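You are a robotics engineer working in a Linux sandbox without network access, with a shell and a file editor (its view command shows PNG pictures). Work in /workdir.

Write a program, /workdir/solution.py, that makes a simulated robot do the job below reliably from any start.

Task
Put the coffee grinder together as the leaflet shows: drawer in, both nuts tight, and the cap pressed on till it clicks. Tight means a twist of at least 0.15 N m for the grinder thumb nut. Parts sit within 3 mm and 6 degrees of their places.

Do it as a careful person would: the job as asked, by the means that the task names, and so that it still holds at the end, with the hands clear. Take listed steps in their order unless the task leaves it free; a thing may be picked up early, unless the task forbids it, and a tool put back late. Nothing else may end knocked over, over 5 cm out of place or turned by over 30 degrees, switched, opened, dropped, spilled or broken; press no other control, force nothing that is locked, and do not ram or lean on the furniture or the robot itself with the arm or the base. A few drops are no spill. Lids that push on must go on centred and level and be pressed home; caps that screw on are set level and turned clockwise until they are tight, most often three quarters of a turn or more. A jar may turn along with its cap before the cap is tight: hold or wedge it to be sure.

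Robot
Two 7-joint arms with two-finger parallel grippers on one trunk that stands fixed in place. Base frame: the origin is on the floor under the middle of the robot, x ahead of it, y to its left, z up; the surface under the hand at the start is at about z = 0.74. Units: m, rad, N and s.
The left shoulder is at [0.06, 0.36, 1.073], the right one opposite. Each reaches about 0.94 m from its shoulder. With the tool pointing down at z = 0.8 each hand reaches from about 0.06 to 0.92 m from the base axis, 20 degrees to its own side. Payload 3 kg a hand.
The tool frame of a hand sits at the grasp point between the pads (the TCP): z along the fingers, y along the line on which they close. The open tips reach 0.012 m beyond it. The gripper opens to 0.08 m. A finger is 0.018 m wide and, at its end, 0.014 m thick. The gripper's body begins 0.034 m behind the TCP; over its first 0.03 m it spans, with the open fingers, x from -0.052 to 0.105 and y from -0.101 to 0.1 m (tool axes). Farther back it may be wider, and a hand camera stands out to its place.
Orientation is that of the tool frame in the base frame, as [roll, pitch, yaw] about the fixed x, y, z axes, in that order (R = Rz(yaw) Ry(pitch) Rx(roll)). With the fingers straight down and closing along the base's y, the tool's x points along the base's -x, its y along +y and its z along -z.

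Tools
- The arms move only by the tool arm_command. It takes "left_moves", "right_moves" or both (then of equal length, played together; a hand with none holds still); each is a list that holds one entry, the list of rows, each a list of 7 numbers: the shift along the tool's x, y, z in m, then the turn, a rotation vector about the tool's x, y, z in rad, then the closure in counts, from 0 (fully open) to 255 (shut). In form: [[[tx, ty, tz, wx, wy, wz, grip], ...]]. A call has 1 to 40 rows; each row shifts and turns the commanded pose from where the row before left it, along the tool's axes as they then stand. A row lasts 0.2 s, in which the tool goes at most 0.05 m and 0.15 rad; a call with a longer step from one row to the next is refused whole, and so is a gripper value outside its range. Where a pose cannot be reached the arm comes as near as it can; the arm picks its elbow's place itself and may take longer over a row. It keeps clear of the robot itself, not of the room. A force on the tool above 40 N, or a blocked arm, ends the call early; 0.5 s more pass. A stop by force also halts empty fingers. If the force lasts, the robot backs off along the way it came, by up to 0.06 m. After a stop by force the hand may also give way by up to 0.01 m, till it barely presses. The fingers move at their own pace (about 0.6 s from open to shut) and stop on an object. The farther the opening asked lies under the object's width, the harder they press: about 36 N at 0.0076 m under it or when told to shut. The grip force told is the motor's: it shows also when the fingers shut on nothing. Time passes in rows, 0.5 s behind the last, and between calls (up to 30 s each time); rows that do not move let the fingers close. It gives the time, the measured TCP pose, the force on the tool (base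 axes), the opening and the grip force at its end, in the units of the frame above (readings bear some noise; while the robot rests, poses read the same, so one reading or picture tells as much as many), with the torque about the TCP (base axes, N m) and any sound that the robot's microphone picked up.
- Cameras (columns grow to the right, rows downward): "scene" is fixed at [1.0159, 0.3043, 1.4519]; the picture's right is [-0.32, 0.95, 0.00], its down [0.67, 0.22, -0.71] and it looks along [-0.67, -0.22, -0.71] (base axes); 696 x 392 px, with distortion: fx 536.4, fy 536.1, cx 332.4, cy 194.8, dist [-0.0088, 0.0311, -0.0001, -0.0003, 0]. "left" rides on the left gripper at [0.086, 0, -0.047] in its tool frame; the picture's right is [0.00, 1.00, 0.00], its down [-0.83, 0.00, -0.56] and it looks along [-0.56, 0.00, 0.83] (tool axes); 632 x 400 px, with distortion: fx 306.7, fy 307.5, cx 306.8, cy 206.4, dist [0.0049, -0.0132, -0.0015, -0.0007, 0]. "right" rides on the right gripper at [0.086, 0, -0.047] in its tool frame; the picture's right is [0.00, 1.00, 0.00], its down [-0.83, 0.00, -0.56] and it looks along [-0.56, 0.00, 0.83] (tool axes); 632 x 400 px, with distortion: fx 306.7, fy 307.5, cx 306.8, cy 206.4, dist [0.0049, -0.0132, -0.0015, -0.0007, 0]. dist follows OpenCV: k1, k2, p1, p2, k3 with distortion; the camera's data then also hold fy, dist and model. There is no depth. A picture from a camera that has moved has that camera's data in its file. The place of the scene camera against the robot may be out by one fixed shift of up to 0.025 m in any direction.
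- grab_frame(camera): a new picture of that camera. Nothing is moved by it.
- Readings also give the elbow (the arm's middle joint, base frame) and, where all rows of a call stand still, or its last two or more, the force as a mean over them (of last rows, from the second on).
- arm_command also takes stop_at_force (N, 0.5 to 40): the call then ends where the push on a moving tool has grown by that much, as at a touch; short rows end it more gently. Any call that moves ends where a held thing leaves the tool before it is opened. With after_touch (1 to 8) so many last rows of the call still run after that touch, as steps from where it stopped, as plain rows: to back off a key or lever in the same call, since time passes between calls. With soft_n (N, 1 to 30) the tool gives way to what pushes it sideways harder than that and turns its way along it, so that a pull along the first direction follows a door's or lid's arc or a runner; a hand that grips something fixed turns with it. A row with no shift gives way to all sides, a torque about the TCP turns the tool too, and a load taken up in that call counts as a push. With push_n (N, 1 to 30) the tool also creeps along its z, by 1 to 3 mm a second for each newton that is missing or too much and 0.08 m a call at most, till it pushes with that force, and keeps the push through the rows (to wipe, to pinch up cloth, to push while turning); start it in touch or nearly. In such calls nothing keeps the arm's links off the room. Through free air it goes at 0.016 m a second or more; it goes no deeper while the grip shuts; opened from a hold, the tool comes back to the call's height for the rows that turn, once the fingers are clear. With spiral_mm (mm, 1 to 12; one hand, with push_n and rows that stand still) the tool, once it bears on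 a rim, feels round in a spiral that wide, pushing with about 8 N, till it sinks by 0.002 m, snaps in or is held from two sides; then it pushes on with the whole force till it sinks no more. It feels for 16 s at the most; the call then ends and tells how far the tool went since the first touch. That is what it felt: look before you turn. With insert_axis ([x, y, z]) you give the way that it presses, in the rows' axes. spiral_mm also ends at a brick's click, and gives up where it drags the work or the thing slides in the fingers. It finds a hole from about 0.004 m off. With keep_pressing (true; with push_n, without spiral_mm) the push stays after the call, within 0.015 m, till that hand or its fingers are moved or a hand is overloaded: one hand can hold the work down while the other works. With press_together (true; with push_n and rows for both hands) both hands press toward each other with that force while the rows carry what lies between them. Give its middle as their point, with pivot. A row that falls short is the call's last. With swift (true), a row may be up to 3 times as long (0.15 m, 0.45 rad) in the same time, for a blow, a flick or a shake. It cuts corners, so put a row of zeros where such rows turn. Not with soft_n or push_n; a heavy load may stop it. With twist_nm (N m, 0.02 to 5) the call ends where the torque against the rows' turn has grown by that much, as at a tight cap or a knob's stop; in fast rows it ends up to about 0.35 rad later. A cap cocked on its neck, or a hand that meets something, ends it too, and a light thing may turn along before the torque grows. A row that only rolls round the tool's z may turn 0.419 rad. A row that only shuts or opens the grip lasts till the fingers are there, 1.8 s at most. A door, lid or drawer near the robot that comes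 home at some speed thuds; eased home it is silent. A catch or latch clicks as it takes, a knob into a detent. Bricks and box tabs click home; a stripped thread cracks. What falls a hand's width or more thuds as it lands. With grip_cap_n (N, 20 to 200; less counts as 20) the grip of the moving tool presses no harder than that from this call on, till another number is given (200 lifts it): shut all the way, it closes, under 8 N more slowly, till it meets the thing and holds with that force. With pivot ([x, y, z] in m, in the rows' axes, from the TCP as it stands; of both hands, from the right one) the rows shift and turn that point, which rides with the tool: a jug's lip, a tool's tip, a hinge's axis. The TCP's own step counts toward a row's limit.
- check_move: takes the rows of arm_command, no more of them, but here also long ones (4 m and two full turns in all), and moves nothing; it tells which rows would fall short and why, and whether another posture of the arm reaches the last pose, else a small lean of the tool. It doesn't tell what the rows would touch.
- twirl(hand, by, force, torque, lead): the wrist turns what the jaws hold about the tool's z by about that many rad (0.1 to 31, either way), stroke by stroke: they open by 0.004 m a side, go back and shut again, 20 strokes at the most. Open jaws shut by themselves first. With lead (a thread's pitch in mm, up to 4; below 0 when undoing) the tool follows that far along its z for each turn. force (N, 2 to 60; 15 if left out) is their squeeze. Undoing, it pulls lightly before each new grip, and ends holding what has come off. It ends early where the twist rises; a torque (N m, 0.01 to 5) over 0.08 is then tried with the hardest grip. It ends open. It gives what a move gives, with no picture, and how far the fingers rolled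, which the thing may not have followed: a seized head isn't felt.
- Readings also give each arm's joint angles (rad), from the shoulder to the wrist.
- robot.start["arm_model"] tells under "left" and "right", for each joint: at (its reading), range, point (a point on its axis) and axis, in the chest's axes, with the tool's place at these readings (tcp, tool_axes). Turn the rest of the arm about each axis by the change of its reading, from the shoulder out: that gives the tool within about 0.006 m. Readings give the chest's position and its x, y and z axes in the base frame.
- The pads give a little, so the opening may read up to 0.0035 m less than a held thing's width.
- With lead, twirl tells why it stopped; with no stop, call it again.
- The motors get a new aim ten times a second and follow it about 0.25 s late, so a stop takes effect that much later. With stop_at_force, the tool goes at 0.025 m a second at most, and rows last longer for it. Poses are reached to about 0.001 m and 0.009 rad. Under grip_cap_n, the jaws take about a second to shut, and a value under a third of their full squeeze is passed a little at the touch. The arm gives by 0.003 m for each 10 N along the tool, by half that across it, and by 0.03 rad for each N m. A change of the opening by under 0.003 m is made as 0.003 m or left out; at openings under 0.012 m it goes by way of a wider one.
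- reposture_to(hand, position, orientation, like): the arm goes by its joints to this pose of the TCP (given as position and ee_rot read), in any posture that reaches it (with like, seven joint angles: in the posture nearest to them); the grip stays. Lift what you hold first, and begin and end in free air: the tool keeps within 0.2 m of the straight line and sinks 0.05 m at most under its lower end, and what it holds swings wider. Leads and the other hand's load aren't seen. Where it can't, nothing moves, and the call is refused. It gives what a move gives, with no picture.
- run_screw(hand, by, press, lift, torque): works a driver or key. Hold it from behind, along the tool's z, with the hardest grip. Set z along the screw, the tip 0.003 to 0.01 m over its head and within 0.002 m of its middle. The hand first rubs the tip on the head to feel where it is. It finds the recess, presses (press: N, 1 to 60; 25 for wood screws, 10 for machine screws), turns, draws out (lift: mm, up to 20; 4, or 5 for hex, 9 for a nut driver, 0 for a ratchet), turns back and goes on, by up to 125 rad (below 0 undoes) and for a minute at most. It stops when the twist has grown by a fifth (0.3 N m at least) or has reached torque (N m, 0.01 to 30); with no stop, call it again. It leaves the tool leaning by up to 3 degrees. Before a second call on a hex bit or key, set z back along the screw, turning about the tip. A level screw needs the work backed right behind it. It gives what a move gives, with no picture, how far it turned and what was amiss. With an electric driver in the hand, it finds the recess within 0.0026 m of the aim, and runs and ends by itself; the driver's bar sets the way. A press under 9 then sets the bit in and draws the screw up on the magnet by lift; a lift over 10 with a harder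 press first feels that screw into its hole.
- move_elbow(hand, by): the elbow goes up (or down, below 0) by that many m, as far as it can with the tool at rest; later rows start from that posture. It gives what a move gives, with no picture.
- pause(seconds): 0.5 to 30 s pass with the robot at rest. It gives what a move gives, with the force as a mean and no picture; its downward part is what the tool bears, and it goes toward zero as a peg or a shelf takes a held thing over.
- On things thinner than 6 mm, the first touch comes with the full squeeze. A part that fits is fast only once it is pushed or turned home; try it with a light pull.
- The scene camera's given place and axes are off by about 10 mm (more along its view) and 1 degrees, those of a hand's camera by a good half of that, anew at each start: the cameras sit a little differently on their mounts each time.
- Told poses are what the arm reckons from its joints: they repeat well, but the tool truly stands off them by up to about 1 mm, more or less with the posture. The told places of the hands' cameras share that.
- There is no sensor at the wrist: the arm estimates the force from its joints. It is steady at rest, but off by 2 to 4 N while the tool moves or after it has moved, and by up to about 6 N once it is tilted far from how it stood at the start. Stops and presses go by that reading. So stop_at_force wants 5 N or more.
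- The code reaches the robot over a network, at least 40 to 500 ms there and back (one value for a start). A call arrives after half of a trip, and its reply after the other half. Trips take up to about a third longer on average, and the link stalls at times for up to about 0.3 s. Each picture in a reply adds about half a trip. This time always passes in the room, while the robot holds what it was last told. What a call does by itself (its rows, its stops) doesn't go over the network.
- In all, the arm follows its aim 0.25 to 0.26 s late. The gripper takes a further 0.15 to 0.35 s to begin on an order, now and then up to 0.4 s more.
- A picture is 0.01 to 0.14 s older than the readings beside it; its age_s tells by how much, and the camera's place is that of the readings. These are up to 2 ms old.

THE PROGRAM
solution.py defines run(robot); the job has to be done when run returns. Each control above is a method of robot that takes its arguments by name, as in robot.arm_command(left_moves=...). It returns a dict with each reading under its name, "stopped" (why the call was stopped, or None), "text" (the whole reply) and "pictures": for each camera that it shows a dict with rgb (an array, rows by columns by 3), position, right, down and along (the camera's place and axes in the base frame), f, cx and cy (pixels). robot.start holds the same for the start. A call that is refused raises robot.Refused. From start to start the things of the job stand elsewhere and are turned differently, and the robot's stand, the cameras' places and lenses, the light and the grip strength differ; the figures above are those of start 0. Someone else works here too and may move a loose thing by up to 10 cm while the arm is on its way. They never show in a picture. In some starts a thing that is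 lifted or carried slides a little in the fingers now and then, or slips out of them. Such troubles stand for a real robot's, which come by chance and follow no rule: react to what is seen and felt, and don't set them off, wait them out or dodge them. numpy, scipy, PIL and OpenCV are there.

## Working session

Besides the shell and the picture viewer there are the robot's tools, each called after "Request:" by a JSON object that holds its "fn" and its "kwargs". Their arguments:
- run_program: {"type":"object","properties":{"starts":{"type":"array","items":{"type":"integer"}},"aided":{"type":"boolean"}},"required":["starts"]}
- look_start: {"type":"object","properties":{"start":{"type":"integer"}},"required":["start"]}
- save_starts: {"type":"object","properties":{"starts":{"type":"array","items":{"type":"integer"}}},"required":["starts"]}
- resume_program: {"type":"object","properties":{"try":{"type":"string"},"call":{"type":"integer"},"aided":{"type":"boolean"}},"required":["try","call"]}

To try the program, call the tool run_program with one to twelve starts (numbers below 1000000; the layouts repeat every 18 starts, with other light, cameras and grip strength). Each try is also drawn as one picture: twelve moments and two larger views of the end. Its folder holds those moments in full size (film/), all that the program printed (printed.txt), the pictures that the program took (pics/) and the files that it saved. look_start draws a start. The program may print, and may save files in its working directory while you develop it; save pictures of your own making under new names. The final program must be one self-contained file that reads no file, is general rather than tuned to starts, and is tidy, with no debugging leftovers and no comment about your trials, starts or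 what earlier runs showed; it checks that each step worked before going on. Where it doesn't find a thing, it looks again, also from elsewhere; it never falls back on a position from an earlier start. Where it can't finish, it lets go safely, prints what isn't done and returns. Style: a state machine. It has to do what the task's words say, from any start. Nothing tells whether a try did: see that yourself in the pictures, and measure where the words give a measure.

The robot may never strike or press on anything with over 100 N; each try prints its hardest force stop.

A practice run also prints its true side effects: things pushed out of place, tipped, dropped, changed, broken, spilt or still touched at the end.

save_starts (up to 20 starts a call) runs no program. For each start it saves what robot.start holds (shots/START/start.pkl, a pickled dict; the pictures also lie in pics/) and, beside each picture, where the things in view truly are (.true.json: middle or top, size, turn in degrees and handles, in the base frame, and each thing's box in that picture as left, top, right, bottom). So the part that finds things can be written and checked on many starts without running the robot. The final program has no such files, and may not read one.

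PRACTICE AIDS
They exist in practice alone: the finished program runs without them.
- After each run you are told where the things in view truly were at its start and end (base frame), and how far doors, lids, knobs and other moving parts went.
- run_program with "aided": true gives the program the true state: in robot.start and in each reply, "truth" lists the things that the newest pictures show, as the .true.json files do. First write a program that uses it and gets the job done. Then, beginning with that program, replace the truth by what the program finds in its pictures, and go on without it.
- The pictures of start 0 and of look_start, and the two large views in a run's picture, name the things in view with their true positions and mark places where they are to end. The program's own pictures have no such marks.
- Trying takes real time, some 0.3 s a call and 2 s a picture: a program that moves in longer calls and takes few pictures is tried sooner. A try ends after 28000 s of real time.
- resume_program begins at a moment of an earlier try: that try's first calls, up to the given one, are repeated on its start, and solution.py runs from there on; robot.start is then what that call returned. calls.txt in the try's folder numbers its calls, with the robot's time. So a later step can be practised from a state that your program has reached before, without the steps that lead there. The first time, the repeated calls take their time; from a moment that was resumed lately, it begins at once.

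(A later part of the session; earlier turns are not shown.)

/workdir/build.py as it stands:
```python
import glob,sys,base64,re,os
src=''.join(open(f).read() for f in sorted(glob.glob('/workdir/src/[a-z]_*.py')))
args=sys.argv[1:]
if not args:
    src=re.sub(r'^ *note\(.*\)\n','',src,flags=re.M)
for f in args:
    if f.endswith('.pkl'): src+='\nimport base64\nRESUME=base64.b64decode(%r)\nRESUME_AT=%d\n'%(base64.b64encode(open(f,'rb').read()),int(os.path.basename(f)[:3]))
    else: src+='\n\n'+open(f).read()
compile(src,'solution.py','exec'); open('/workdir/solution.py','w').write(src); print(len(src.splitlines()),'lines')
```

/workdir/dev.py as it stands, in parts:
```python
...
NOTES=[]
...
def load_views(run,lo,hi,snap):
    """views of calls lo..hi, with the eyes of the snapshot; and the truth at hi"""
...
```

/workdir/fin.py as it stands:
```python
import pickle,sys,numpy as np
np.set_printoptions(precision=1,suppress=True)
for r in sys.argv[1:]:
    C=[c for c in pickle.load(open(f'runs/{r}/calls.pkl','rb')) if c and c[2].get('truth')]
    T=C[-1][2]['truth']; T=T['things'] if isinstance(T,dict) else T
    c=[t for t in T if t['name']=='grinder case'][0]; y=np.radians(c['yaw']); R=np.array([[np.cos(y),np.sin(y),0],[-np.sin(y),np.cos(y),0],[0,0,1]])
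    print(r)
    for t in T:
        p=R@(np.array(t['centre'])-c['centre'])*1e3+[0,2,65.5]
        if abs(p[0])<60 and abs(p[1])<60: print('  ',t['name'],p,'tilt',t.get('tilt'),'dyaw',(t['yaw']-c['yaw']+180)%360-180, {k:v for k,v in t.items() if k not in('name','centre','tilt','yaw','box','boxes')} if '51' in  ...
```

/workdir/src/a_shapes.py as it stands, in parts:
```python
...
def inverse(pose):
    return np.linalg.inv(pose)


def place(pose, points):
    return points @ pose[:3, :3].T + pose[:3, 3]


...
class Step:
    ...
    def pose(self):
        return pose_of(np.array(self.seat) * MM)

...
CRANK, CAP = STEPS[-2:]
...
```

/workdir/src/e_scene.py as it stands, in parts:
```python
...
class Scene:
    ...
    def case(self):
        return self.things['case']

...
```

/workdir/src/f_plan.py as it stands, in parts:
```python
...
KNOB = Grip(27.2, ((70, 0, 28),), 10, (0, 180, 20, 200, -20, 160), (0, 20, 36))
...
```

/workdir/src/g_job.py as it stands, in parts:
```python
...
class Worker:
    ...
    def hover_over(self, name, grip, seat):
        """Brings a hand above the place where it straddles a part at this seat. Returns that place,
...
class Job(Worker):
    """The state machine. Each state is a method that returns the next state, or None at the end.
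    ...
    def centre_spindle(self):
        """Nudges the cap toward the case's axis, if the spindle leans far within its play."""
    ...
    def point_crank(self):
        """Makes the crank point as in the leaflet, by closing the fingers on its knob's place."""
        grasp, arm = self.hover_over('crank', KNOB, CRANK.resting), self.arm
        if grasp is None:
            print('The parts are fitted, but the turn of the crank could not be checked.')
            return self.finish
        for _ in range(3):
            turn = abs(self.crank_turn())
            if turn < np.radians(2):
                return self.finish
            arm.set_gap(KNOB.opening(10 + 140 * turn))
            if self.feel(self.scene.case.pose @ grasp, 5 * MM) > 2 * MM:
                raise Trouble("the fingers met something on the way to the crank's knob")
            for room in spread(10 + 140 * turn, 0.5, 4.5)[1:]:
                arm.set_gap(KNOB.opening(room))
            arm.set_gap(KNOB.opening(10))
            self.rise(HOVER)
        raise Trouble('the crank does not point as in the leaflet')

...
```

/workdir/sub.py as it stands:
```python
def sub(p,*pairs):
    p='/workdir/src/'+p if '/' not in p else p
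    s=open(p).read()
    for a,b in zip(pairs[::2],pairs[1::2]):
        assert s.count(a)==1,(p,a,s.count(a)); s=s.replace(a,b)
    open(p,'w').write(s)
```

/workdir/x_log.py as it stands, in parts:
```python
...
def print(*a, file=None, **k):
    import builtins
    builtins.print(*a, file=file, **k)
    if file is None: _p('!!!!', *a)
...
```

```bash
cd /workdir; PYTHONPATH=/workdir python3 - <<'P'
from sub import sub
sub('g_job.py','''        grasp, arm = self.hover_over('crank', KNOB, CRANK.resting), self.arm
        if grasp is None:
            print('The parts are fitted, but the turn of the crank could not be checked.')
            return self.finish
''','''        grasp = self.hover_over('crank', KNOB, CRANK.resting)
        if grasp is None:
            print('The parts are fitted, but the turn of the crank could not be checked.')
            return self.finish
        arm = self.arm
''')
P
cat > t_cs.py <<'P'
from dev import *
sc,arms,views,T=load_views('031_start109',359,361,'359_point_crank')
j=Job.__new__(Job); j.arms=arms; j.arm=arms[0]; j.scene=sc; j.hold=None; j.plan=None
def loc(p): return place(inverse(sc.case.pose),p[:3,3])*1e3
def travel(g): j.arm.aim=g; print('travel',loc(g))
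def feel(g,*a): j.arm.aim=g; print('feel',loc(g),'y axis',sc.case.pose[:3,:3].T@g[:3,1],a); return 0
def go(P): j.arm.aim=P[-1]; print('go',loc(P[-1]),len(P))
j.travel,j.feel,j.go=travel,feel,go
for a in arms:
    a.look=lambda: views[-1]
    def sg(g,a=a): a.reading=dict(a.reading,**{a.name+'_finger_gap':g}); print('gap',g)
    a.set_gap=sg
print(j.centre_spindle()); print([ (n[1],n[2],n[3][:3,3]*1e3) for n in NOTES if n[0]=='check'])
try: print(j.point_crank())
except Trouble as e: print(e)
P
OMP_NUM_THREADS=1 python3 - < t_cs.py | head -50; python3 build.py x_log.py
```

```text
travel [ 46.75  -5.87 220.02]
travel [ -0.14  45.22 220.03]
travel [  0.   0. 222.]
gap 0.03
feel [  2.42   2.61 172.  ] y axis [0.47 0.88 0.  ] (0.005,)
feel [ -6.12  -6.6  172.  ] y axis [0.47 0.88 0.  ] (0.0015,)
go [  0.   0. 172.] 7
feel [  0.   0. 202.] y axis [0.47 0.88 0.  ] (0.005, 8)
travel [ 46.75  -5.85 219.99]
travel [ -0.18  45.23 219.99]
travel [  0.   0. 222.]
gap 0.03
feel [  2.39   2.6  172.  ] y axis [ 0.46  0.89 -0.  ] (0.005,)
feel [ -6.09  -6.63 172.  ] y axis [ 0.46  0.89 -0.  ] (0.0015,)
go [  0.   0. 172.] 6
feel [  0.   0. 202.] y axis [ 0.46  0.89 -0.  ] (0.005, 8)
travel [ 46.76  -5.85 219.97]
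travel [ -0.17  45.23 219.97]
travel [  0.   0. 222.]
gap 0.03
feel [  2.4    2.61 172.  ] y axis [ 0.46  0.89 -0.  ] (0.005,)
feel [ -6.09  -6.63 172.  ] y axis [ 0.46  0.89 -0.  ] (0.0015,)
go [  0.   0. 172.] 7
feel [  0.   0. 202.] y axis [ 0.46  0.89 -0.  ] (0.005, 8)
travel [ 46.76  -5.85 219.95]
travel [ -0.17  45.23 219.95]
Not done: the cap sits 3.5 mm off the case's axis.
<bound method Job.point_crank of <dev.Job object at 0x7f9f8bf7d010>>
[('cap offset', np.float64(0.9776474528734116), array([2.42, 2.61, 0.03])), ('cap offset', np.float64(0.9769618421293799), array([2.39, 2.6 , 0.03])), ('cap offset', np.float64(0.9779317736460336), array([2.4 , 2.61, 0.03])), ('cap offset', np.float64(0.9768130791256853), array([2.4 , 2.6 , 0.03]))]
travel [ 73.4    0.   219.03]
gap 0.0486410377092085
feel [ 73.4    0.   169.03] y axis [ 0.  1. -0.] (0.005,)
gap 0.0444528301673668
gap 0.0402646226255251
gap 0.0360764150836834
gap 0.0318882075418417
gap 0.0277
gap 0.037200000000000004
feel [ 73.4    0.   219.03] y axis [ 0.  1. -0.] (0.005, 8)
gap 0.048637659409861214
feel [ 73.4   -0.   169.03] y axis [-0.  1.  0.] (0.005,)
gap 0.044450127527888975
gap 0.040262595645916735
gap 0.03607506376394449
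gap 0.03188753188197224
gap 0.0277
gap 0.037200000000000004
feel [ 73.4    0.   219.03] y axis [-0.  1.  0.] (0.005, 8)
gap 0.04862636244833979
feel [ 73.4    0.   169.03] y axis [-0.  1. -0.] (0.005,)
2789 lines
```

Request:
{"fn": "run_program", "kwargs": {"starts": [108,110,112,113,118,120], "aided": true}}

```text
start 108: the program ran to its end; ended at 634 s after 342 calls; force stops 0; side effects: none; picture: runs/033_start108/film.png
truly, at the start (base frame, m): grinder case middle [0.513, -0.052, 0.805], turned -90.0 degrees; grounds drawer middle [0.476, 0.104, 0.758], turned -127.0 degrees; grinding ring middle [0.33, -0.009, 0.752], turned -113.0 degrees; grinder spindle middle [0.632, -0.095, 0.798], turned 180.0 degrees; brass hopper middle [0.654, 0.035, 0.758], turned -9.0 degrees; green bridge middle [0.32, -0.092, 0.756], turned -161.0 degrees; black spacer middle [0.4, 0.01, 0.75], turned 27.0 degrees; grinder crank middle [0.643, 0.161, 0.759], turned 29.0 degrees; grinder thumb nut middle [0.439, 0.199, 0.747], turned 69.0 degrees; grinder thumb nut middle [0.38, 0.111, 0.747], turned -43.0 degrees; red dome cap middle [0.349, 0.049, 0.748], turned 176.0 degrees; grinder leaflet middle [0.533, -0.242, 0.873], turned -179.0 degrees; spindle block middle [0.632, -0.095, 0.75], turned 180.0 degrees; box leaflet middle [0.58, -0.456, 0.873], turned 0.0 degrees; bridge rest middle [0.32, -0.092, 0.746], turned -161.0 degrees
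truly, at the end (base frame, m): grinder case middle [0.51, -0.054, 0.805], turned 176.0 degrees; grounds drawer middle [0.511, -0.023, 0.768], turned 176.0 degrees; grinding ring middle [0.51, -0.052, 0.812], turned -70.0 degrees; grinder spindle middle [0.51, -0.052, 0.852], turned 164.0 degrees; brass hopper middle [0.511, -0.051, 0.83], turned 123.0 degrees; green bridge middle [0.51, -0.051, 0.856], turned -3.0 degrees; black spacer middle [0.511, -0.052, 0.87], turned -6.0 degrees; grinder crank middle [0.473, -0.049, 0.897], turned 175.0 degrees; grinder thumb nut middle [0.56, -0.055, 0.867], turned 64.0 degrees; grinder thumb nut middle [0.46, -0.048, 0.867], turned -36.0 degrees; red dome cap middle [0.51, -0.052, 0.905], turned 177.0 degrees

start 110: the program ran to its end; ended at 1914 s after 804 calls; force stops 0; side effects: none; picture: runs/033_start110/film.png
truly, at the start (base frame, m): grinder case middle [0.515, -0.011, 0.805], turned 176.0 degrees; grounds drawer middle [0.551, 0.136, 0.758], turned 44.0 degrees; grinding ring middle [0.291, 0.16, 0.752], turned 0.0 degrees; grinder spindle middle [0.636, -0.048, 0.798], turned -167.0 degrees; brass hopper middle [0.742, 0.073, 0.758], turned -145.0 degrees; green bridge middle [0.369, -0.05, 0.756], turned 171.0 degrees; black spacer middle [0.35, 0.22, 0.75], turned 33.0 degrees; grinder crank middle [0.39, 0.104, 0.759], turned 12.0 degrees; grinder thumb nut middle [0.435, 0.229, 0.747], turned 161.0 degrees; grinder thumb nut middle [0.376, 0.02, 0.747], turned 154.0 degrees; red dome cap middle [0.411, 0.166, 0.748], turned 105.0 degrees; grinder leaflet middle [0.51, -0.194, 0.873], turned 180.0 degrees; spindle block middle [0.636, -0.048, 0.75], turned -167.0 degrees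; bridge rest middle [0.369, -0.05, 0.746], turned 171.0 degrees; box leaflet middle [0.58, -0.406, 0.873], turned 0.0 degrees; centre cap middle [0.82, -0.025, 0.748], turned 180.0 degrees
truly, at the end (base frame, m): grinder case middle [0.522, 0.013, 0.805], turned 146.0 degrees; grounds drawer middle [0.537, 0.039, 0.768], turned 146.0 degrees; grinding ring middle [0.523, 0.015, 0.812], turned -60.0 degrees; grinder spindle middle [0.497, 0.0, 0.859], turned -142.0 degrees; brass hopper middle [0.523, 0.016, 0.83], turned -140.0 degrees; green bridge middle [0.523, 0.015, 0.856], turned -34.0 degrees; black spacer middle [0.527, 0.012, 0.87], turned 118.0 degrees; grinder crank middle [0.49, 0.032, 0.896], turned 138.0 degrees; grinder thumb nut middle [0.481, 0.042, 0.867], turned 131.0 degrees; grinder thumb nut middle [0.564, -0.014, 0.867], turned 139.0 degrees; red dome cap middle [0.524, 0.035, 0.834], turned -118.0 degrees
truly, parts that move: card box left front ear turns from 90 (shut) to 0 (open) degrees: -0 at the start, -0 to -0 on the way, -0 at the end
drawer: the drawer has to be set right on the table first
bridge: the bridge sticks above its seat
nut 1: the case is not where it was
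cap: it is not home yet
cap: it is not home yet
cap: it sits at its seat, but gave no sign of being fast
cap: the cap is not seen on the spindle
cap: the cap is not seen on the spindle
cap: the cap is not seen on the spindle
cap: the cap is not seen on the spindle
cap: the cap is not seen on the spindle
cap: the cap is not seen on the spindle
cap: the cap is not seen on the spindle
cap: the cap is not seen on the spindle
cap: the cap is not seen on the spindle
cap: the cap is not seen on the spindle
cap: the cap is not seen on the spindle
cap: the cap is not seen on the spindle
cap: the cap is not seen on the spindle
Not done: the turn of the crank

start 112: the program ran to its end; ended at 621 s after 336 calls; force stops 0; side effects: none; picture: runs/033_start112/film.png
truly, at the start (base frame, m): grinder case middle [0.614, -0.002, 0.805], turned 178.0 degrees; grounds drawer middle [0.583, 0.205, 0.758], turned -108.0 degrees; grinding ring middle [0.474, 0.137, 0.752], turned 3.0 degrees; grinder spindle middle [0.727, -0.002, 0.798], turned -178.0 degrees; brass hopper middle [0.748, 0.153, 0.758], turned 50.0 degrees; green bridge middle [0.464, -0.043, 0.756], turned 163.0 degrees; black spacer middle [0.361, 0.157, 0.75], turned -111.0 degrees; grinder crank middle [0.429, 0.047, 0.759], turned 46.0 degrees; grinder thumb nut middle [0.742, 0.063, 0.747], turned -10.0 degrees; grinder thumb nut middle [0.565, 0.121, 0.747], turned 170.0 degrees; red dome cap middle [0.418, 0.178, 0.748], turned 153.0 degrees; grinder leaflet middle [0.594, -0.19, 0.873], turned 180.0 degrees; bridge rest middle [0.464, -0.043, 0.746], turned 163.0 degrees; spindle block middle [0.727, -0.002, 0.75], turned -178.0 degrees; box leaflet middle [0.68, -0.406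, 0.873], turned 0.0 degrees
truly, at the end (base frame, m): grinder case middle [0.614, -0.004, 0.805], turned 178.0 degrees; grounds drawer middle [0.616, 0.026, 0.768], turned 178.0 degrees; grinding ring middle [0.615, -0.002, 0.812], turned 27.0 degrees; grinder spindle middle [0.614, -0.002, 0.852], turned 152.0 degrees; brass hopper middle [0.615, -0.002, 0.83], turned 30.0 degrees; green bridge middle [0.614, -0.002, 0.856], turned -2.0 degrees; black spacer middle [0.614, -0.002, 0.87], turned -135.0 degrees; grinder crank middle [0.576, -0.001, 0.897], turned 178.0 degrees; grinder thumb nut middle [0.564, 0.0, 0.867], turned -172.0 degrees; grinder thumb nut middle [0.664, -0.004, 0.867], turned 175.0 degrees; red dome cap middle [0.613, -0.002, 0.905], turned 147.0 degrees
nut 2: the nut has to be set right on the table first

start 113: the program ran to its end; ended at 673 s after 335 calls; force stops 0; side effects: none; picture: runs/033_start113/film.png
truly, at the start (base frame, m): grinder case middle [0.506, -0.089, 0.805], turned 177.0 degrees; grounds drawer middle [0.599, 0.101, 0.758], turned -126.0 degrees; grinding ring middle [0.347, 0.094, 0.752], turned 163.0 degrees; grinder spindle middle [0.636, -0.107, 0.798], turned 176.0 degrees; brass hopper middle [0.751, -0.036, 0.758], turned 10.0 degrees; green bridge middle [0.345, -0.135, 0.756], turned 180.0 degrees; black spacer middle [0.36, -0.044, 0.75], turned -95.0 degrees; grinder crank middle [0.294, -0.051, 0.759], turned -49.0 degrees; grinder thumb nut middle [0.26, 0.126, 0.747], turned 143.0 degrees; grinder thumb nut middle [0.405, 0.003, 0.747], turned -166.0 degrees; grinder leaflet middle [0.51, -0.293, 0.873], turned -179.0 degrees; box leaflet middle [0.58, -0.506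, 0.873], turned 0.0 degrees; spindle block middle [0.636, -0.107, 0.75], turned 176.0 degrees; bridge rest middle [0.345, -0.135, 0.746], turned 180.0 degrees; enamel clock face middle [0.845, -0.325, 0.754], turned 180.0 degrees; dial rest middle [0.845, -0.325, 0.746], turned 180.0 degrees
truly, at the end (base frame, m): grinder case middle [0.507, -0.114, 0.805], turned -168.0 degrees; grounds drawer middle [0.5, -0.085, 0.768], turned -169.0 degrees; grinding ring middle [0.507, -0.111, 0.812], turned 125.0 degrees; grinder spindle middle [0.507, -0.111, 0.853], turned 146.0 degrees; brass hopper middle [0.507, -0.111, 0.83], turned -13.0 degrees; green bridge middle [0.507, -0.112, 0.856], turned -169.0 degrees; black spacer middle [0.507, -0.111, 0.87], turned -48.0 degrees; grinder crank middle [0.469, -0.119, 0.897], turned -168.0 degrees; grinder thumb nut middle [0.458, -0.122, 0.867], turned 75.0 degrees; grinder thumb nut middle [0.556, -0.102, 0.867], turned 154.0 degrees; red dome cap middle [0.505, -0.111, 0.905], turned 5.0 degrees

start 118: the program ran to its end; ended at 770 s after 407 calls; force stops 0; side effects: none; picture: runs/033_start118/film.png
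truly, at the start (base frame, m): grinder case middle [0.765, -0.032, 0.805], turned 108.0 degrees; grounds drawer middle [0.477, -0.047, 0.758], turned -65.0 degrees; grinding ring middle [0.558, -0.199, 0.752], turned 111.0 degrees; grinder spindle middle [0.647, -0.211, 0.798], turned -151.0 degrees; brass hopper middle [0.789, -0.19, 0.758], turned 161.0 degrees; green bridge middle [0.387, -0.232, 0.756], turned -164.0 degrees; black spacer middle [0.626, -0.103, 0.75], turned 128.0 degrees; grinder crank middle [0.345, 0.021, 0.759], turned 155.0 degrees; grinder thumb nut middle [0.643, -0.029, 0.747], turned 153.0 degrees; grinder thumb nut middle [0.556, -0.134, 0.747], turned 130.0 degrees; red dome cap middle [0.407, -0.169, 0.748], turned -71.0 degrees; grinder leaflet middle [0.56, -0.394, 0.873], turned 180.0 degrees; box leaflet middle [0.63, -0.606, 0.873], turned 0.0 degrees; spindle block middle [0.647, -0.211, 0.75], turned -151.0 degrees; bridge rest middle [0.387, -0.232, 0.746], turned -164.0 degrees
truly, at the end (base frame, m): grinder case middle [0.652, -0.009, 0.805], turned -177.0 degrees; grounds drawer middle [0.651, 0.022, 0.768], turned -177.0 degrees; grinding ring middle [0.651, -0.006, 0.812], turned 129.0 degrees; grinder spindle middle [0.651, -0.006, 0.853], turned -16.0 degrees; brass hopper middle [0.651, -0.006, 0.83], turned -133.0 degrees; green bridge middle [0.651, -0.006, 0.856], turned 3.0 degrees; black spacer middle [0.651, -0.007, 0.87], turned -11.0 degrees; grinder crank middle [0.614, -0.008, 0.897], turned -177.0 degrees; grinder thumb nut middle [0.602, -0.009, 0.867], turned 89.0 degrees; grinder thumb nut middle [0.702, -0.004, 0.867], turned 110.0 degrees; red dome cap middle [0.651, -0.006, 0.905], turned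 -67.0 degrees
drawer: something is in the way of the nut

start 120: the program ran to its end; ended at 698 s after 343 calls; force stops 0; side effects: none; picture: runs/033_start120/film.png
truly, at the start (base frame, m): grinder case middle [0.565, -0.062, 0.805], turned -9.0 degrees; grounds drawer middle [0.687, 0.094, 0.758], turned 155.0 degrees; grinding ring middle [0.315, 0.116, 0.752], turned 104.0 degrees; grinder spindle middle [0.682, -0.145, 0.798], turned 180.0 degrees; brass hopper middle [0.747, -0.028, 0.758], turned 8.0 degrees; green bridge middle [0.375, -0.074, 0.756], turned -159.0 degrees; black spacer middle [0.549, 0.144, 0.75], turned -171.0 degrees; grinder crank middle [0.323, 0.018, 0.759], turned -155.0 degrees; grinder thumb nut middle [0.417, 0.037, 0.747], turned 45.0 degrees; grinder thumb nut middle [0.453, -0.149, 0.747], turned 24.0 degrees; red dome cap middle [0.377, 0.123, 0.748], turned -126.0 degrees; grinder leaflet middle [0.56, -0.294, 0.873], turned 180.0 degrees; spindle block middle [0.682, -0.145, 0.75], turned 180.0 degrees; box leaflet middle [0.63, -0.506, 0.873], turned 0.0 degrees; centre cap middle [0.87, -0.125, 0.748], turned 180.0 degrees; enamel clock face middle [0.895, -0.325, 0.754], turned 180.0 degrees
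truly, at the end (base frame, m): grinder case middle [0.543, -0.001, 0.805], turned 6.0 degrees; grounds drawer middle [0.546, -0.031, 0.768], turned 5.0 degrees; grinding ring middle [0.545, -0.003, 0.812], turned 48.0 degrees; grinder spindle middle [0.544, -0.003, 0.853], turned -172.0 degrees; brass hopper middle [0.545, -0.003, 0.83], turned -84.0 degrees; green bridge middle [0.544, -0.003, 0.856], turned -174.0 degrees; black spacer middle [0.543, -0.003, 0.87], turned -180.0 degrees; grinder crank middle [0.581, 0.0, 0.897], turned 5.0 degrees; grinder thumb nut middle [0.494, -0.008, 0.867], turned 70.0 degrees; grinder thumb nut middle [0.593, 0.002, 0.867], turned 142.0 degrees; red dome cap middle [0.543, -0.003, 0.905], turned -152.0 degrees; red tin middle [0.36, -0.637, 0.75], turned -5.0 degrees
```

```bash
cd /workdir; python3 fin.py 033_start108 033_start112 033_start113 033_start118 033_start120 | grep -E '033|crank|cap|spindle'; grep -E 'FAULT|leant|cap offset' runs/033_*/log.txt | cut -c1-140 | head -20; grep -nE '!!!!|==' runs/033_start110/log.txt | cut -c1-120 | sed -n 1,75p
```

```text
033_start108
   grinder spindle [  0.1   0.  112.5] tilt 0 dyaw -12.0 
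   grinder crank [ 37.3  -0.4 157.5] tilt 3 dyaw -1.0 
   red dome cap [  0.1   0.  165.5] tilt 0 dyaw 1.0 
033_start112
   grinder spindle [  0.1   0.  112.5] tilt 1 dyaw -26.0 
   grinder crank [ 38.1   0.3 157.5] tilt 4 dyaw 0.0 
   red dome cap [  1.1   0.  165.5] tilt 1 dyaw -31.0 
033_start113
   grinder spindle [ -0.6  -0.9 113.5] tilt 1 dyaw -46.0 
   grinder crank [ 38.2  -1.  157.5] tilt 4 dyaw 0.0 
   red dome cap [  1.3  -1.4 165.5] tilt 1 dyaw 173.0 
033_start118
   grinder spindle [  0.8  -1.  113.5] tilt 1 dyaw 161.0 
   grinder crank [ 37.9  -1.  157.5] tilt 4 dyaw 0.0 
   red dome cap [  0.8  -1.  165.5] tilt 1 dyaw 110.0 
033_start120
   grinder spindle [  0.8  -0.1 113.5] tilt 1 dyaw -178.0 
   grinder crank [ 37.9  -1.  157.5] tilt 3 dyaw -1.0 
   red dome cap [ -0.2   0.  165.5] tilt 0 dyaw -158.0 
runs/033_start108/log.txt:328   CHECK cap offset 0.8468963284654893 [ 3.1  0.1  0.  -0.   0.  -0. ]
runs/033_start108/log.txt:339   CHECK cap offset 0.834641613191779 [-0.4  0.3  0.  -0.1 -0.1 -0. ]
runs/033_start110/log.txt:377   CHECK cap offset 0.7969804922137979 [-0.4 -2.3  0.   0.1  0.1 -0. ]
runs/033_start110/log.txt:388   CHECK cap offset 0.8213619731804682 [0.3 2.1 0.  0.1 0.1 0. ]
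runs/033_start110/log.txt:399   CHECK cap offset 0.7906766812218532 [ 1.3 -3.  -0.   0.1  0.1  0. ]
runs/033_start110/log.txt:441   CHECK cap offset 0.3735132098541515 [ 0.2  3.1 -0.   0.   0.   0. ]
runs/033_start112/log.txt:333   CHECK cap offset 0.79482759017375 [ 1.2 -0.3 -0.  -0.1  0.2  0. ]
runs/033_start113/log.txt:332   CHECK cap offset 0.7308521610741947 [ 0.7 -1.1  0.   0.   0.2 -0. ]
runs/033_start118/log.txt:392   CHECK cap offset 0.860258434319597 [2.4 0.1 0.  0.1 0.  0. ]
runs/033_start118/log.txt:404   CHECK cap offset 0.816029377748262 [0.7 0.  0.  0.1 0.  0. ]
runs/033_start120/log.txt:329   CHECK cap offset 0.8311644402806853 [ 2.2  0.3  0.  -0.   0.1 -0. ]
runs/033_start120/log.txt:340   CHECK cap offset 0.839418669855503 [-0.7  0.2  0.  -0.1  0.1  0. ]
1:0 == survey  t 0 real 0
47:29 == choose  t 54.7 real 541
48:29 !!!! drawer: the drawer has to be set right on the table first
49:29 == pick drawer t 54.7 real 610
56:38 == set_down drawer t 103.4 real 701
62:46 == choose drawer t 118.3 real 752
63:46 == pick drawer t 118.3 real 752
71:56 == slide_in drawer t 138.7 real 791
78:65 == push_drawer drawer t 153.1 real 835
82:71 == check drawer t 165.6 real 861
106:72 == choose drawer t 165.6 real 863
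107:72 == pick ring t 165.6 real 863
115:82 == insert ring t 187.3 real 907
127:92 == check ring t 203.8 real 964
137:93 == choose ring t 203.8 real 966
138:93 == pick spindle t 203.8 real 966
145:101 == insert spindle t 214.9 real 992
158:110 == check spindle t 230.0 real 1045
168:111 == choose spindle t 230.0 real 1046
169:111 == pick hopper t 230.0 real 1046
176:119 == insert hopper t 240.1 real 1075
189:128 == check hopper t 255.0 real 1120
199:129 == choose hopper t 255.0 real 1121
200:129 == pick bridge t 255.0 real 1122
207:137 == insert bridge t 264.2 real 1145
230:151 !!!! bridge: the bridge sticks above its seat
231:151 == recover bridge t 294.4 real 1288
234:156 == insert bridge t 306.9 real 1350
253:170 == check bridge t 331.3 real 1455
263:171 == choose bridge t 331.3 real 1457
264:171 == pick nut 1 t 331.3 real 1457
275:179 == insert nut 1 t 340.7 real 1486
284:186 == run_down nut 1 t 352.0 real 1544
293:210 == tighten nut 1 t 414.2 real 1864
340:234 == check nut 1 t 437.9 real 2002
346:235 !!!! nut 1: the case is not where it was
347:235 == recover nut 1 t 437.9 real 2004
358:241 == check nut 1 t 451.1 real 2042
368:242 == choose nut 1 t 451.1 real 2055
369:242 == pick nut 2 t 451.1 real 2055
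376:250 == insert nut 2 t 468.3 real 2080
385:257 == run_down nut 2 t 479.1 real 2118
394:281 == tighten nut 2 t 544.0 real 2402
421:295 == check nut 2 t 556.5 real 2470
431:296 == choose nut 2 t 556.5 real 2473
432:296 == pick spacer t 556.5 real 2473
439:304 == insert spacer t 565.8 real 2498
451:313 == check spacer t 580.6 real 2544
461:314 == choose spacer t 580.6 real 2546
462:314 == pick crank t 580.6 real 2546
469:322 == insert crank t 591.8 real 2576
481:331 == check crank t 607.3 real 2634
491:332 == choose crank t 607.3 real 2636
492:332 == pick cap t 607.3 real 2637
499:340 == insert cap t 616.3 real 2662
511:348 == press_cap cap t 629.0 real 2710
515:354 == check cap t 640.5 real 2770
525:355 !!!! cap: it is not home yet
526:355 == amend cap t 640.5 real 2771
527:355 == press_cap cap t 640.5 real 2771
531:361 == check cap t 652.7 real 2839
541:362 !!!! cap: it is not home yet
542:362 == amend cap t 652.7 real 2842
543:362 == press_cap cap t 652.7 real 2842
547:368 == check cap t 664.9 real 2907
563:373 !!!! cap: it sits at its seat, but gave no sign of being fast
564:373 == choose cap t 671.5 real 2924
565:373 == centre_spindle  t 671.5 real 2924
601:410 !!!! cap: the cap is not seen on the spindle
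602:410 == recover  t 753.9 real 3048
604:411 == survey  t 757.0 real 3052
616:437 == choose  t 807.9 real 3180
617:437 == centre_spindle  t 807.9 real 3180
633:452 !!!! cap: the cap is not seen on the spindle
634:452 == recover  t 867.4 real 3262
```

View /workdir/runs/033_start110/film.png

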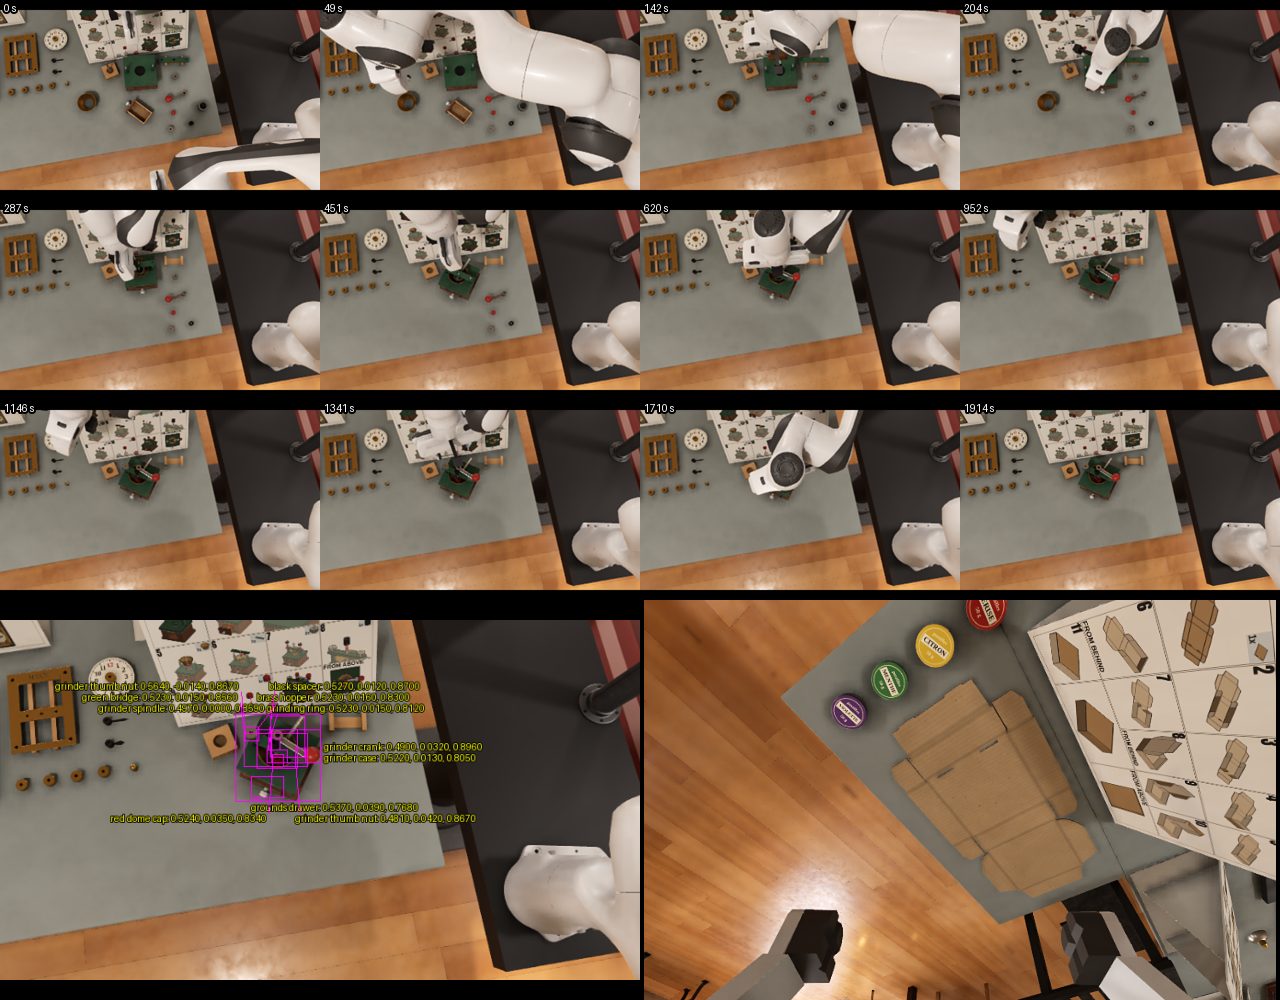

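```bash
cd /workdir; ./lg 033_start110 101 171 | cut -c1-175 | grep -v elbow; python3 - <<'P'
import pickle,numpy as np
np.set_printoptions(precision=1,suppress=True)
C=pickle.load(open('runs/033_start110/calls.pkl','rb')); last=None
for i,c in enumerate(C[105:175],106):
    T=c[2].get('truth'); 
    if not T: continue
    T=T['things'] if isinstance(T,dict) else T; D={t['name']:t for t in T}
    k=D['grinder case']; y=np.radians(k['yaw']); R=np.array([[np.cos(y),np.sin(y),0],[-np.sin(y),np.cos(y),0],[0,0,1]]); s='case %s y%d t%d'%(k['centre'],k['yaw'],k['tilt'])
    for n in ('grinding ring','grinder spindle','green bridge'):
        if n in D: s+=' %s %s t%d'%(n.split()[-1],R@(np.array(D[n]['centre'])-k['centre'])*1e3+[0,2,65.5],D[n]['tilt'])
    if s!=last: print(i,s)
    last=s
P
```

```text
101 == insert spindle t 214.9 real 992
103 held spindle 0.81 [0.3 0 0 0 -0.2 0.] | [0.3 -0.7 -0.4] tilt 0
103 fit case 0.63 [515.6 -10.4 740.3 0 0 176.2] | [-0.4 -0.6 -0.8] tilt 0 dyaw -0.2
103 fit ring 0.77 [515.7 -10.4 800.2 0.1 0.8 176.2] | [0.3 -0.7 -0.2] tilt 0
104 feel short -0.3 [0.3 -1.8 -0.6] gap 7.8 z 174.2
105 held spindle 0.80 [0 0 0 0 0 0.] | [-0.5 -1.2 -0.3] tilt 0
105 fit case 0.61 [515.6 -10.3 740.3 0 0 176.3] | [-0.4 -0.7 -0.8] tilt 0 dyaw -0.3
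105 fit ring 0.57 [515.6 -10.3 800.2 0.3 0.8 176.3] | [0.4 -0.8 -0.2] tilt 0
106 feel short -0.4 [0.9 -1.3 -0.7] gap 7.8 z 170.4
107 feel short 0.4 [0.7 0.2 0.6] gap 7.8 z 163.3
107 entered 78.09916330917466
108 feel short -0.0 [1.3 -0.3 0.8] gap 7.8 z 145.2
110 feel short 0.4 [1.2 -0.4 -1.1] gap 19.6 z 174.9
110 == check spindle t 230.0 real 1045
111 fit case 0.59 [515.6 -10.2 740.2 0 0 176.3] | [-0.4 -0.8 -0.7] tilt 0 dyaw -0.3
111 fit spindle 0.85 [516.1 -10.3 799.6 0.1 -0.2 176.3] | [-0.2 -1.6 0.4] tilt 0
111 CHECK spindle [-0.5 0 -0.6 -0.1 -0.1 -0.]
111 CHECK spindle [-0.5 0 -0.6 -0.1 -0.1 -0.]
111 == choose spindle t 230.0 real 1046
111 == pick hopper t 230.0 real 1046
111 plan right tilt 36 tip 0 drop 4 cost 5.2 
113 fit hopper 0.75 [740.5 73.7 740 0 0 -7.8] | [1.5 -0.7 -0.] tilt 0
113 shift [-1.4 1.4 0.]
115 feel short 0.4 [0.5 0.2 2.3] gap 79.5 z 39.7
116 fit hopper 0.60 [741. 73.5 740 0 0 -13.3] | [1. -0.5 -0.] tilt 0
116 miss [0 0.2 -1.1]
119 == insert hopper t 240.1 real 1075
121 held hopper 0.93 [-0.5 0 0.7 0 -0.4 0.] | [0.6 -0.2 -0.7] tilt 0
121 fit case 0.73 [515.1 -10.1 740.2 0 0 176.2] | [0 -0.9 -0.7] tilt 0 dyaw -0.2
121 fit ring 0.93 [516.1 -10.9 800.1 0.5 0.7 176.2] | [-0.1 -0.1 -0.2] tilt 0
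122 feel short 0.2 [2.3 -0.3 0.4] gap 72.5 z 128.4
123 held hopper 0.87 [-0.1 0 0.1 0 0.2 -0.] | [0.5 -0.4 -0.5] tilt 0
123 fit case 0.83 [515. -10.2 740.2 0 0 176.2] | [0.1 -0.8 -0.7] tilt 0 dyaw -0.2
123 fit ring 0.76 [515.5 -10.9 800.1 0 0.5 176.2] | [0.5 -0.2 -0.1] tilt 0
124 feel short -0.2 [1.7 0.4 -0.6] gap 72.5 z 124.3
125 feel short 0.3 [1.7 0.1 -0.9] gap 72.5 z 117.1
125 entered 78.2028620995877
126 feel short -0.3 [1.2 0.3 -0.8] gap 72.5 z 114.6
128 feel short -0.6 [1.8 0.2 -2.5] gap 79.9 z 145.3
128 == check hopper t 255.0 real 1120
129 fit case 0.82 [515.2 -10.2 740.2 0 0 176.2] | [-0.1 -0.8 -0.7] tilt 0 dyaw -0.2
129 fit hopper 0.91 [515.8 -10.6 812.2 2.3 -0.5 176.1] | [0.8 -0.2 -0.2] tilt 0
129 CHECK hopper [-0.6 0.4 0 -0.3 -1.5 -0.]
129 CHECK hopper [-0.6 0.4 0 -0.3 -1.5 -0.]
129 == choose hopper t 255.0 real 1121
129 == pick bridge t 255.0 real 1122
129 plan right tilt 17 tip 0 drop 8 cost 6.1 
131 fit bridge 0.83 [368.7 -48.2 752.5 0 0 171.2] | [0.3 -1.8 -0.5] tilt 0 dyaw -0.2
131 shift [0.3 1.5 0.5]
133 feel short -0.6 [0.8 0.1 1.] gap 33.7 z 26.1
134 fit bridge 0.72 [368.8 -48.6 752.5 0 0 171.] | [0.2 -1.4 -0.5] tilt 0 dyaw -0.0
134 miss [0.4 0.7 0.4]
137 == insert bridge t 264.2 real 1145
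139 held bridge 0.73 [-0.1 -0.3 0 0 -0.1 -0.1] | [0.1 -0.4 0.2] tilt 3 dyaw -0.3
139 fit case 0.64 [515.3 -10.4 740.2 0 0 176.2] | [-0.1 -0.6 -0.7] tilt 0 dyaw -0.2
139 fit spindle 0.81 [515.6 -11.5 800.2 0.3 -0.5 176.2] | [0.2 -0.2 -0.2] tilt 0
140 feel short 0.4 [1. -1.1 -0.3] gap 20.0 z 183.5
141 held bridge 0.75 [0 0 0.1 0 -0.1 -0.] | [-0.3 -0.1 0.4] tilt 3 dyaw 0.7
141 fit case 0.76 [515.5 -9.9 740.1 0 0 176.2] | [-0.4 -1.1 -0.6] tilt 0 dyaw -0.2
142 feel short -0.6 [1.5 -1.4 -0.3] gap 20.0 z 178.9
143 feel short 1.1 [1.8 -0.6 0.2] gap 20.0 z 172.5
143 entered 158.48398174120913
144 feel short -0.6 [2.1 -0.8 0.] gap 20.0 z 149.9
145 held bridge 0.71 [0 0 0 0 -0.1 -0.1] | [0.2 0.1 0.1] tilt 5 dyaw 0.3
145 fit case 0.68 [515.6 -10.5 740.1 0 0 176.3] | [-0.5 -0.5 -0.6] tilt 0 dyaw -0.3
146 feel short 1.0 [2.2 -0.9 3.4] gap 19.2 z 147.5
147 feel short 7.4 STOP [2.4 -0.9 1.4] gap 19.2 z 147.4
147 entered 133.56364242029227
148 feel short 8.5 STOP [1.9 -0.6 0.3] gap 19.2 z 147.3
148 entered 133.44249327246604
149 text: the right tool went since the first touch: [-0.0007, -0.0002, -0.0093] stopped in row 2 (right hand): it sank and bears again, or is held from two sides; the command
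149 grope 124.77885247948738
150 held bridge 0.48 [0.1 -0.4 -0.3 0 -0.5 -0.1] | [0.1 0.2 -1.5] tilt 12 dyaw 0.2
150 fit case 0.70 [515.7 -10.2 740.1 0 0 176.4] | [-0.6 -0.8 -0.6] tilt 0 dyaw -0.4
151 feel short 4.4 STOP [2.3 -0.3 1.1] gap 19.2 z 138.0
151 !!!! bridge: the bridge sticks above its seat
151 == recover bridge t 294.4 real 1288
152 feel short -0.8 [1.4 -0.9 -2.3] gap 19.2 z 188.8
156 fit case 0.73 [515.1 -10.3 740.3 0 0 176.3] | [0.1 -0.7 -0.8] tilt 0 dyaw -0.3
156 == insert bridge t 306.9 real 1350
158 held bridge 0.63 [0.1 0.7 -2.2 4.3 -1.1 -0.4] | [-0.5 1.2 -0.2] tilt 14 dyaw 1.3
158 fit case 0.62 [515.4 -10.6 740.3 0 0 176.2] | [-0.3 -0.4 -0.8] tilt 0 dyaw -0.2
158 fit spindle 0.28 [515.6 -11.5 800.3 0.1 -0.3 176.2] | [-4.7 -13.4 14.7] tilt 21
159 feel short 0.2 [1. -1.3 0.] gap 19.2 z 185.4
160 held bridge 0.61 [0 0 0.1 0 0 0.] | [-0.1 0.7 -0.4] tilt 10 dyaw 0.7
160 fit case 0.69 [515.2 -10 740.3 0 0 176.3] | [0 -1. -0.8] tilt 0 dyaw -0.3
161 feel short -0.8 [1.8 -0.4 0.6] gap 19.2 z 181.0
162 feel short 0.9 [0.7 -1.1 -0.3] gap 19.2 z 174.4
162 entered 158.29225711004278
163 feel short 0.1 [1.5 -1. 0.3] gap 19.2 z 152.5
164 held bridge 0.70 [0 0.5 0.1 3.9 0 0.1] | [0.1 0 0.1] tilt 10 dyaw 0.6
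164 fit case 0.60 [515.6 -10.2 740.3 0 0 176.4] | [-0.5 -0.8 -0.8] tilt 0 dyaw -0.4
165 feel short -0.7 [0.3 -1.6 -0.3] gap 19.2 z 147.8
166 feel short 0.9 [0.8 -4.1 -0.3] gap 19.2 z 141.2
166 entered 124.87590932202541
167 feel short -0.4 [0.2 -1.9 1.6] gap 19.2 z 135.9
168 feel short 1.4 [-4.9 -3.3 2.7] gap 19.2 z 135.6
170 feel short -0.8 [1.7 -1.7 -2.5] gap 26.3 z 166.4
170 == check bridge t 331.3 real 1455
171 fit case 0.66 [515.6 -10 740.2 0 0 176.5] | [0.5 0 -0.7] tilt 0 dyaw -0.5
171 fit bridge 0.71 [515.5 -9.5 854.2 1.6 -0.6 176.2] | [0.4 -0.5 -2.2] tilt 0 dyaw 179.8
171 CHECK bridge [0.2 -0.5 2. -0.3 -1. -0.2]
171 CHECK bridge [0.2 -0.5 2. -0.3 -1. -0.2]
171 == choose bridge t 331.3 real 1457
171 == pick nut 1 t 331.3 real 1457
171 plan right tilt -0 tip 0 drop 0 cost 0.5 
106 case [0.515, -0.013, 0.805] y176 t0 ring [-0.9 -0.1 72.5] t0 spindle [ -0.9  -0.1 137.5] t1 bridge [143.1  49.1  16.5] t0
107 case [0.515, -0.013, 0.805] y176 t0 ring [-0.9 -0.1 72.5] t0 spindle [ -0.9  -0.1 130.5] t1 bridge [143.1  49.1  16.5] t0
108 case [0.515, -0.013, 0.805] y176 t0 ring [-0.9 -0.1 72.5] t0 spindle [ -0.9  -0.1 112.5] t1 bridge [143.1  49.1  16.5] t0
109 case [0.515, -0.013, 0.805] y176 t0 ring [-0.9 -0.1 72.5] t0 spindle [ -0.9   0.9 112.5] t0 bridge [143.1  49.1  16.5] t0
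135 case [0.515, -0.013, 0.805] y176 t0 ring [-0.9 -0.1 72.5] t0 spindle [ -0.9   0.9 112.5] t0 bridge [143.2  47.1  17.5] t3
137 case [0.515, -0.013, 0.805] y176 t0 ring [-0.9 -0.1 72.5] t0 spindle [ -0.9   0.9 112.5] t0 bridge [142.1  48.   36.5] t3
138 case [0.515, -0.013, 0.805] y176 t0 ring [-0.9 -0.1 72.5] t0 spindle [ -0.9   0.9 112.5] t0 bridge [  0.1   1.  198.5] t3
140 case [0.515, -0.013, 0.805] y176 t0 ring [-0.9 -0.1 72.5] t0 spindle [ -0.9   0.9 112.5] t0 bridge [ -0.9   0.9 174.5] t3
142 case [0.515, -0.013, 0.805] y176 t0 ring [-0.9 -0.1 72.5] t0 spindle [ -0.9   0.9 112.5] t0 bridge [ -0.9  -0.1 169.5] t4
143 case [0.515, -0.013, 0.805] y176 t0 ring [-0.9 -0.1 72.5] t0 spindle [ -0.9   0.9 112.5] t0 bridge [ -0.9  -0.1 162.5] t4
144 case [0.515, -0.013, 0.805] y176 t0 ring [-0.9 -0.1 72.5] t0 spindle [ -0.9  -0.1 112.5] t1 bridge [ -0.8  -1.1 140.5] t5
146 case [0.515, -0.013, 0.805] y176 t0 ring [-0.8 -1.1 72.5] t0 spindle [ -0.8  -1.1 112.5] t1 bridge [  0.2  -1.  136.5] t12
147 case [0.515, -0.013, 0.805] y176 t0 ring [-0.8 -1.1 72.5] t0 spindle [ -0.8  -1.1 112.5] t1 bridge [ -0.9  -0.1 136.5] t12
148 case [0.515, -0.013, 0.805] y176 t0 ring [-0.8 -1.1 72.5] t0 spindle [ -0.8  -1.1 112.5] t1 bridge [  0.1   0.  136.5] t12
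149 case [0.515, -0.013, 0.805] y176 t0 ring [-0.8 -1.1 72.5] t0 spindle [  0.2  -1.  112.5] t2 bridge [  0.1   0.  127.5] t12
151 case [0.515, -0.013, 0.805] y176 t0 ring [-0.8 -1.1 72.5] t0 spindle [  0.2  -1.  112.5] t2 bridge [  0.1   0.  127.5] t13
152 case [0.515, -0.013, 0.805] y176 t0 ring [-0.8 -1.1 72.5] t0 spindle [ -0.7  -2.1 135.5] t3 bridge [  0.1   0.  177.5] t13
153 case [0.515, -0.013, 0.805] y176 t0 ring [-0.8 -1.1 72.5] t0 spindle [  3.2  14.2 127.5] t21 bridge [ 23.9 -95.6 316.5] t7
155 case [0.515, -0.013, 0.805] y176 t0 ring [-0.8 -1.1 72.5] t0 spindle [  3.2  14.2 127.5] t21 bridge [-84.3  60.3 316.5] t7
157 case [0.515, -0.013, 0.805] y176 t0 ring [-0.8 -1.1 72.5] t0 spindle [  3.2  14.2 127.5] t21 bridge [  0.1   1.  196.5] t14
158 case [0.515, -0.013, 0.805] y176 t0 ring [-0.8 -1.1 72.5] t0 spindle [  3.2  14.2 127.5] t21 bridge [  0.1   0.  196.5] t14
159 case [0.515, -0.013, 0.805] y176 t0 ring [-0.8 -1.1 72.5] t0 spindle [  3.2  14.2 127.5] t21 bridge [ -1.9  -0.1 173.5] t10
161 case [0.515, -0.013, 0.805] y176 t0 ring [-0.8 -1.1 72.5] t0 spindle [  3.2  14.2 127.5] t21 bridge [  0.1   0.  169.5] t10
162 case [0.515, -0.013, 0.805] y176 t0 ring [-0.8 -1.1 72.5] t0 spindle [  3.2  14.2 127.5] t21 bridge [ -0.9  -0.1 163.5] t10
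163 case [0.515, -0.013, 0.805] y176 t0 ring [-0.8 -1.1 72.5] t0 spindle [  3.2  14.2 127.5] t21 bridge [  0.2  -1.  141.5] t10
165 case [0.515, -0.013, 0.805] y176 t0 ring [-0.8 -1.1 72.5] t0 spindle [  3.2  14.2 127.5] t21 bridge [  0.2  -1.  136.5] t6
166 case [0.515, -0.013, 0.805] y176 t0 ring [-0.8 -1.1 72.5] t0 spindle [  3.2  14.2 127.5] t21 bridge [ -0.9  -0.1 129.5] t6
167 case [0.515, -0.012, 0.805] y176 t0 ring [-0.9 -0.1 72.5] t1 spindle [  2.9  17.2 127.5] t23 bridge [  0.1   0.  124.5] t6
168 case [0.516, -0.012, 0.805] y176 t0 ring [ 0.1  0.  72.5] t1 spindle [  3.9  17.3 127.5] t23 bridge [ -0.9  -0.1 123.5] t6
169 case [0.516, -0.012, 0.805] y176 t0 ring [ 0.1  0.  73.5] t4 spindle [  3.7  20.3 127.5] t26 bridge [  0.1   0.  116.5] t0
```

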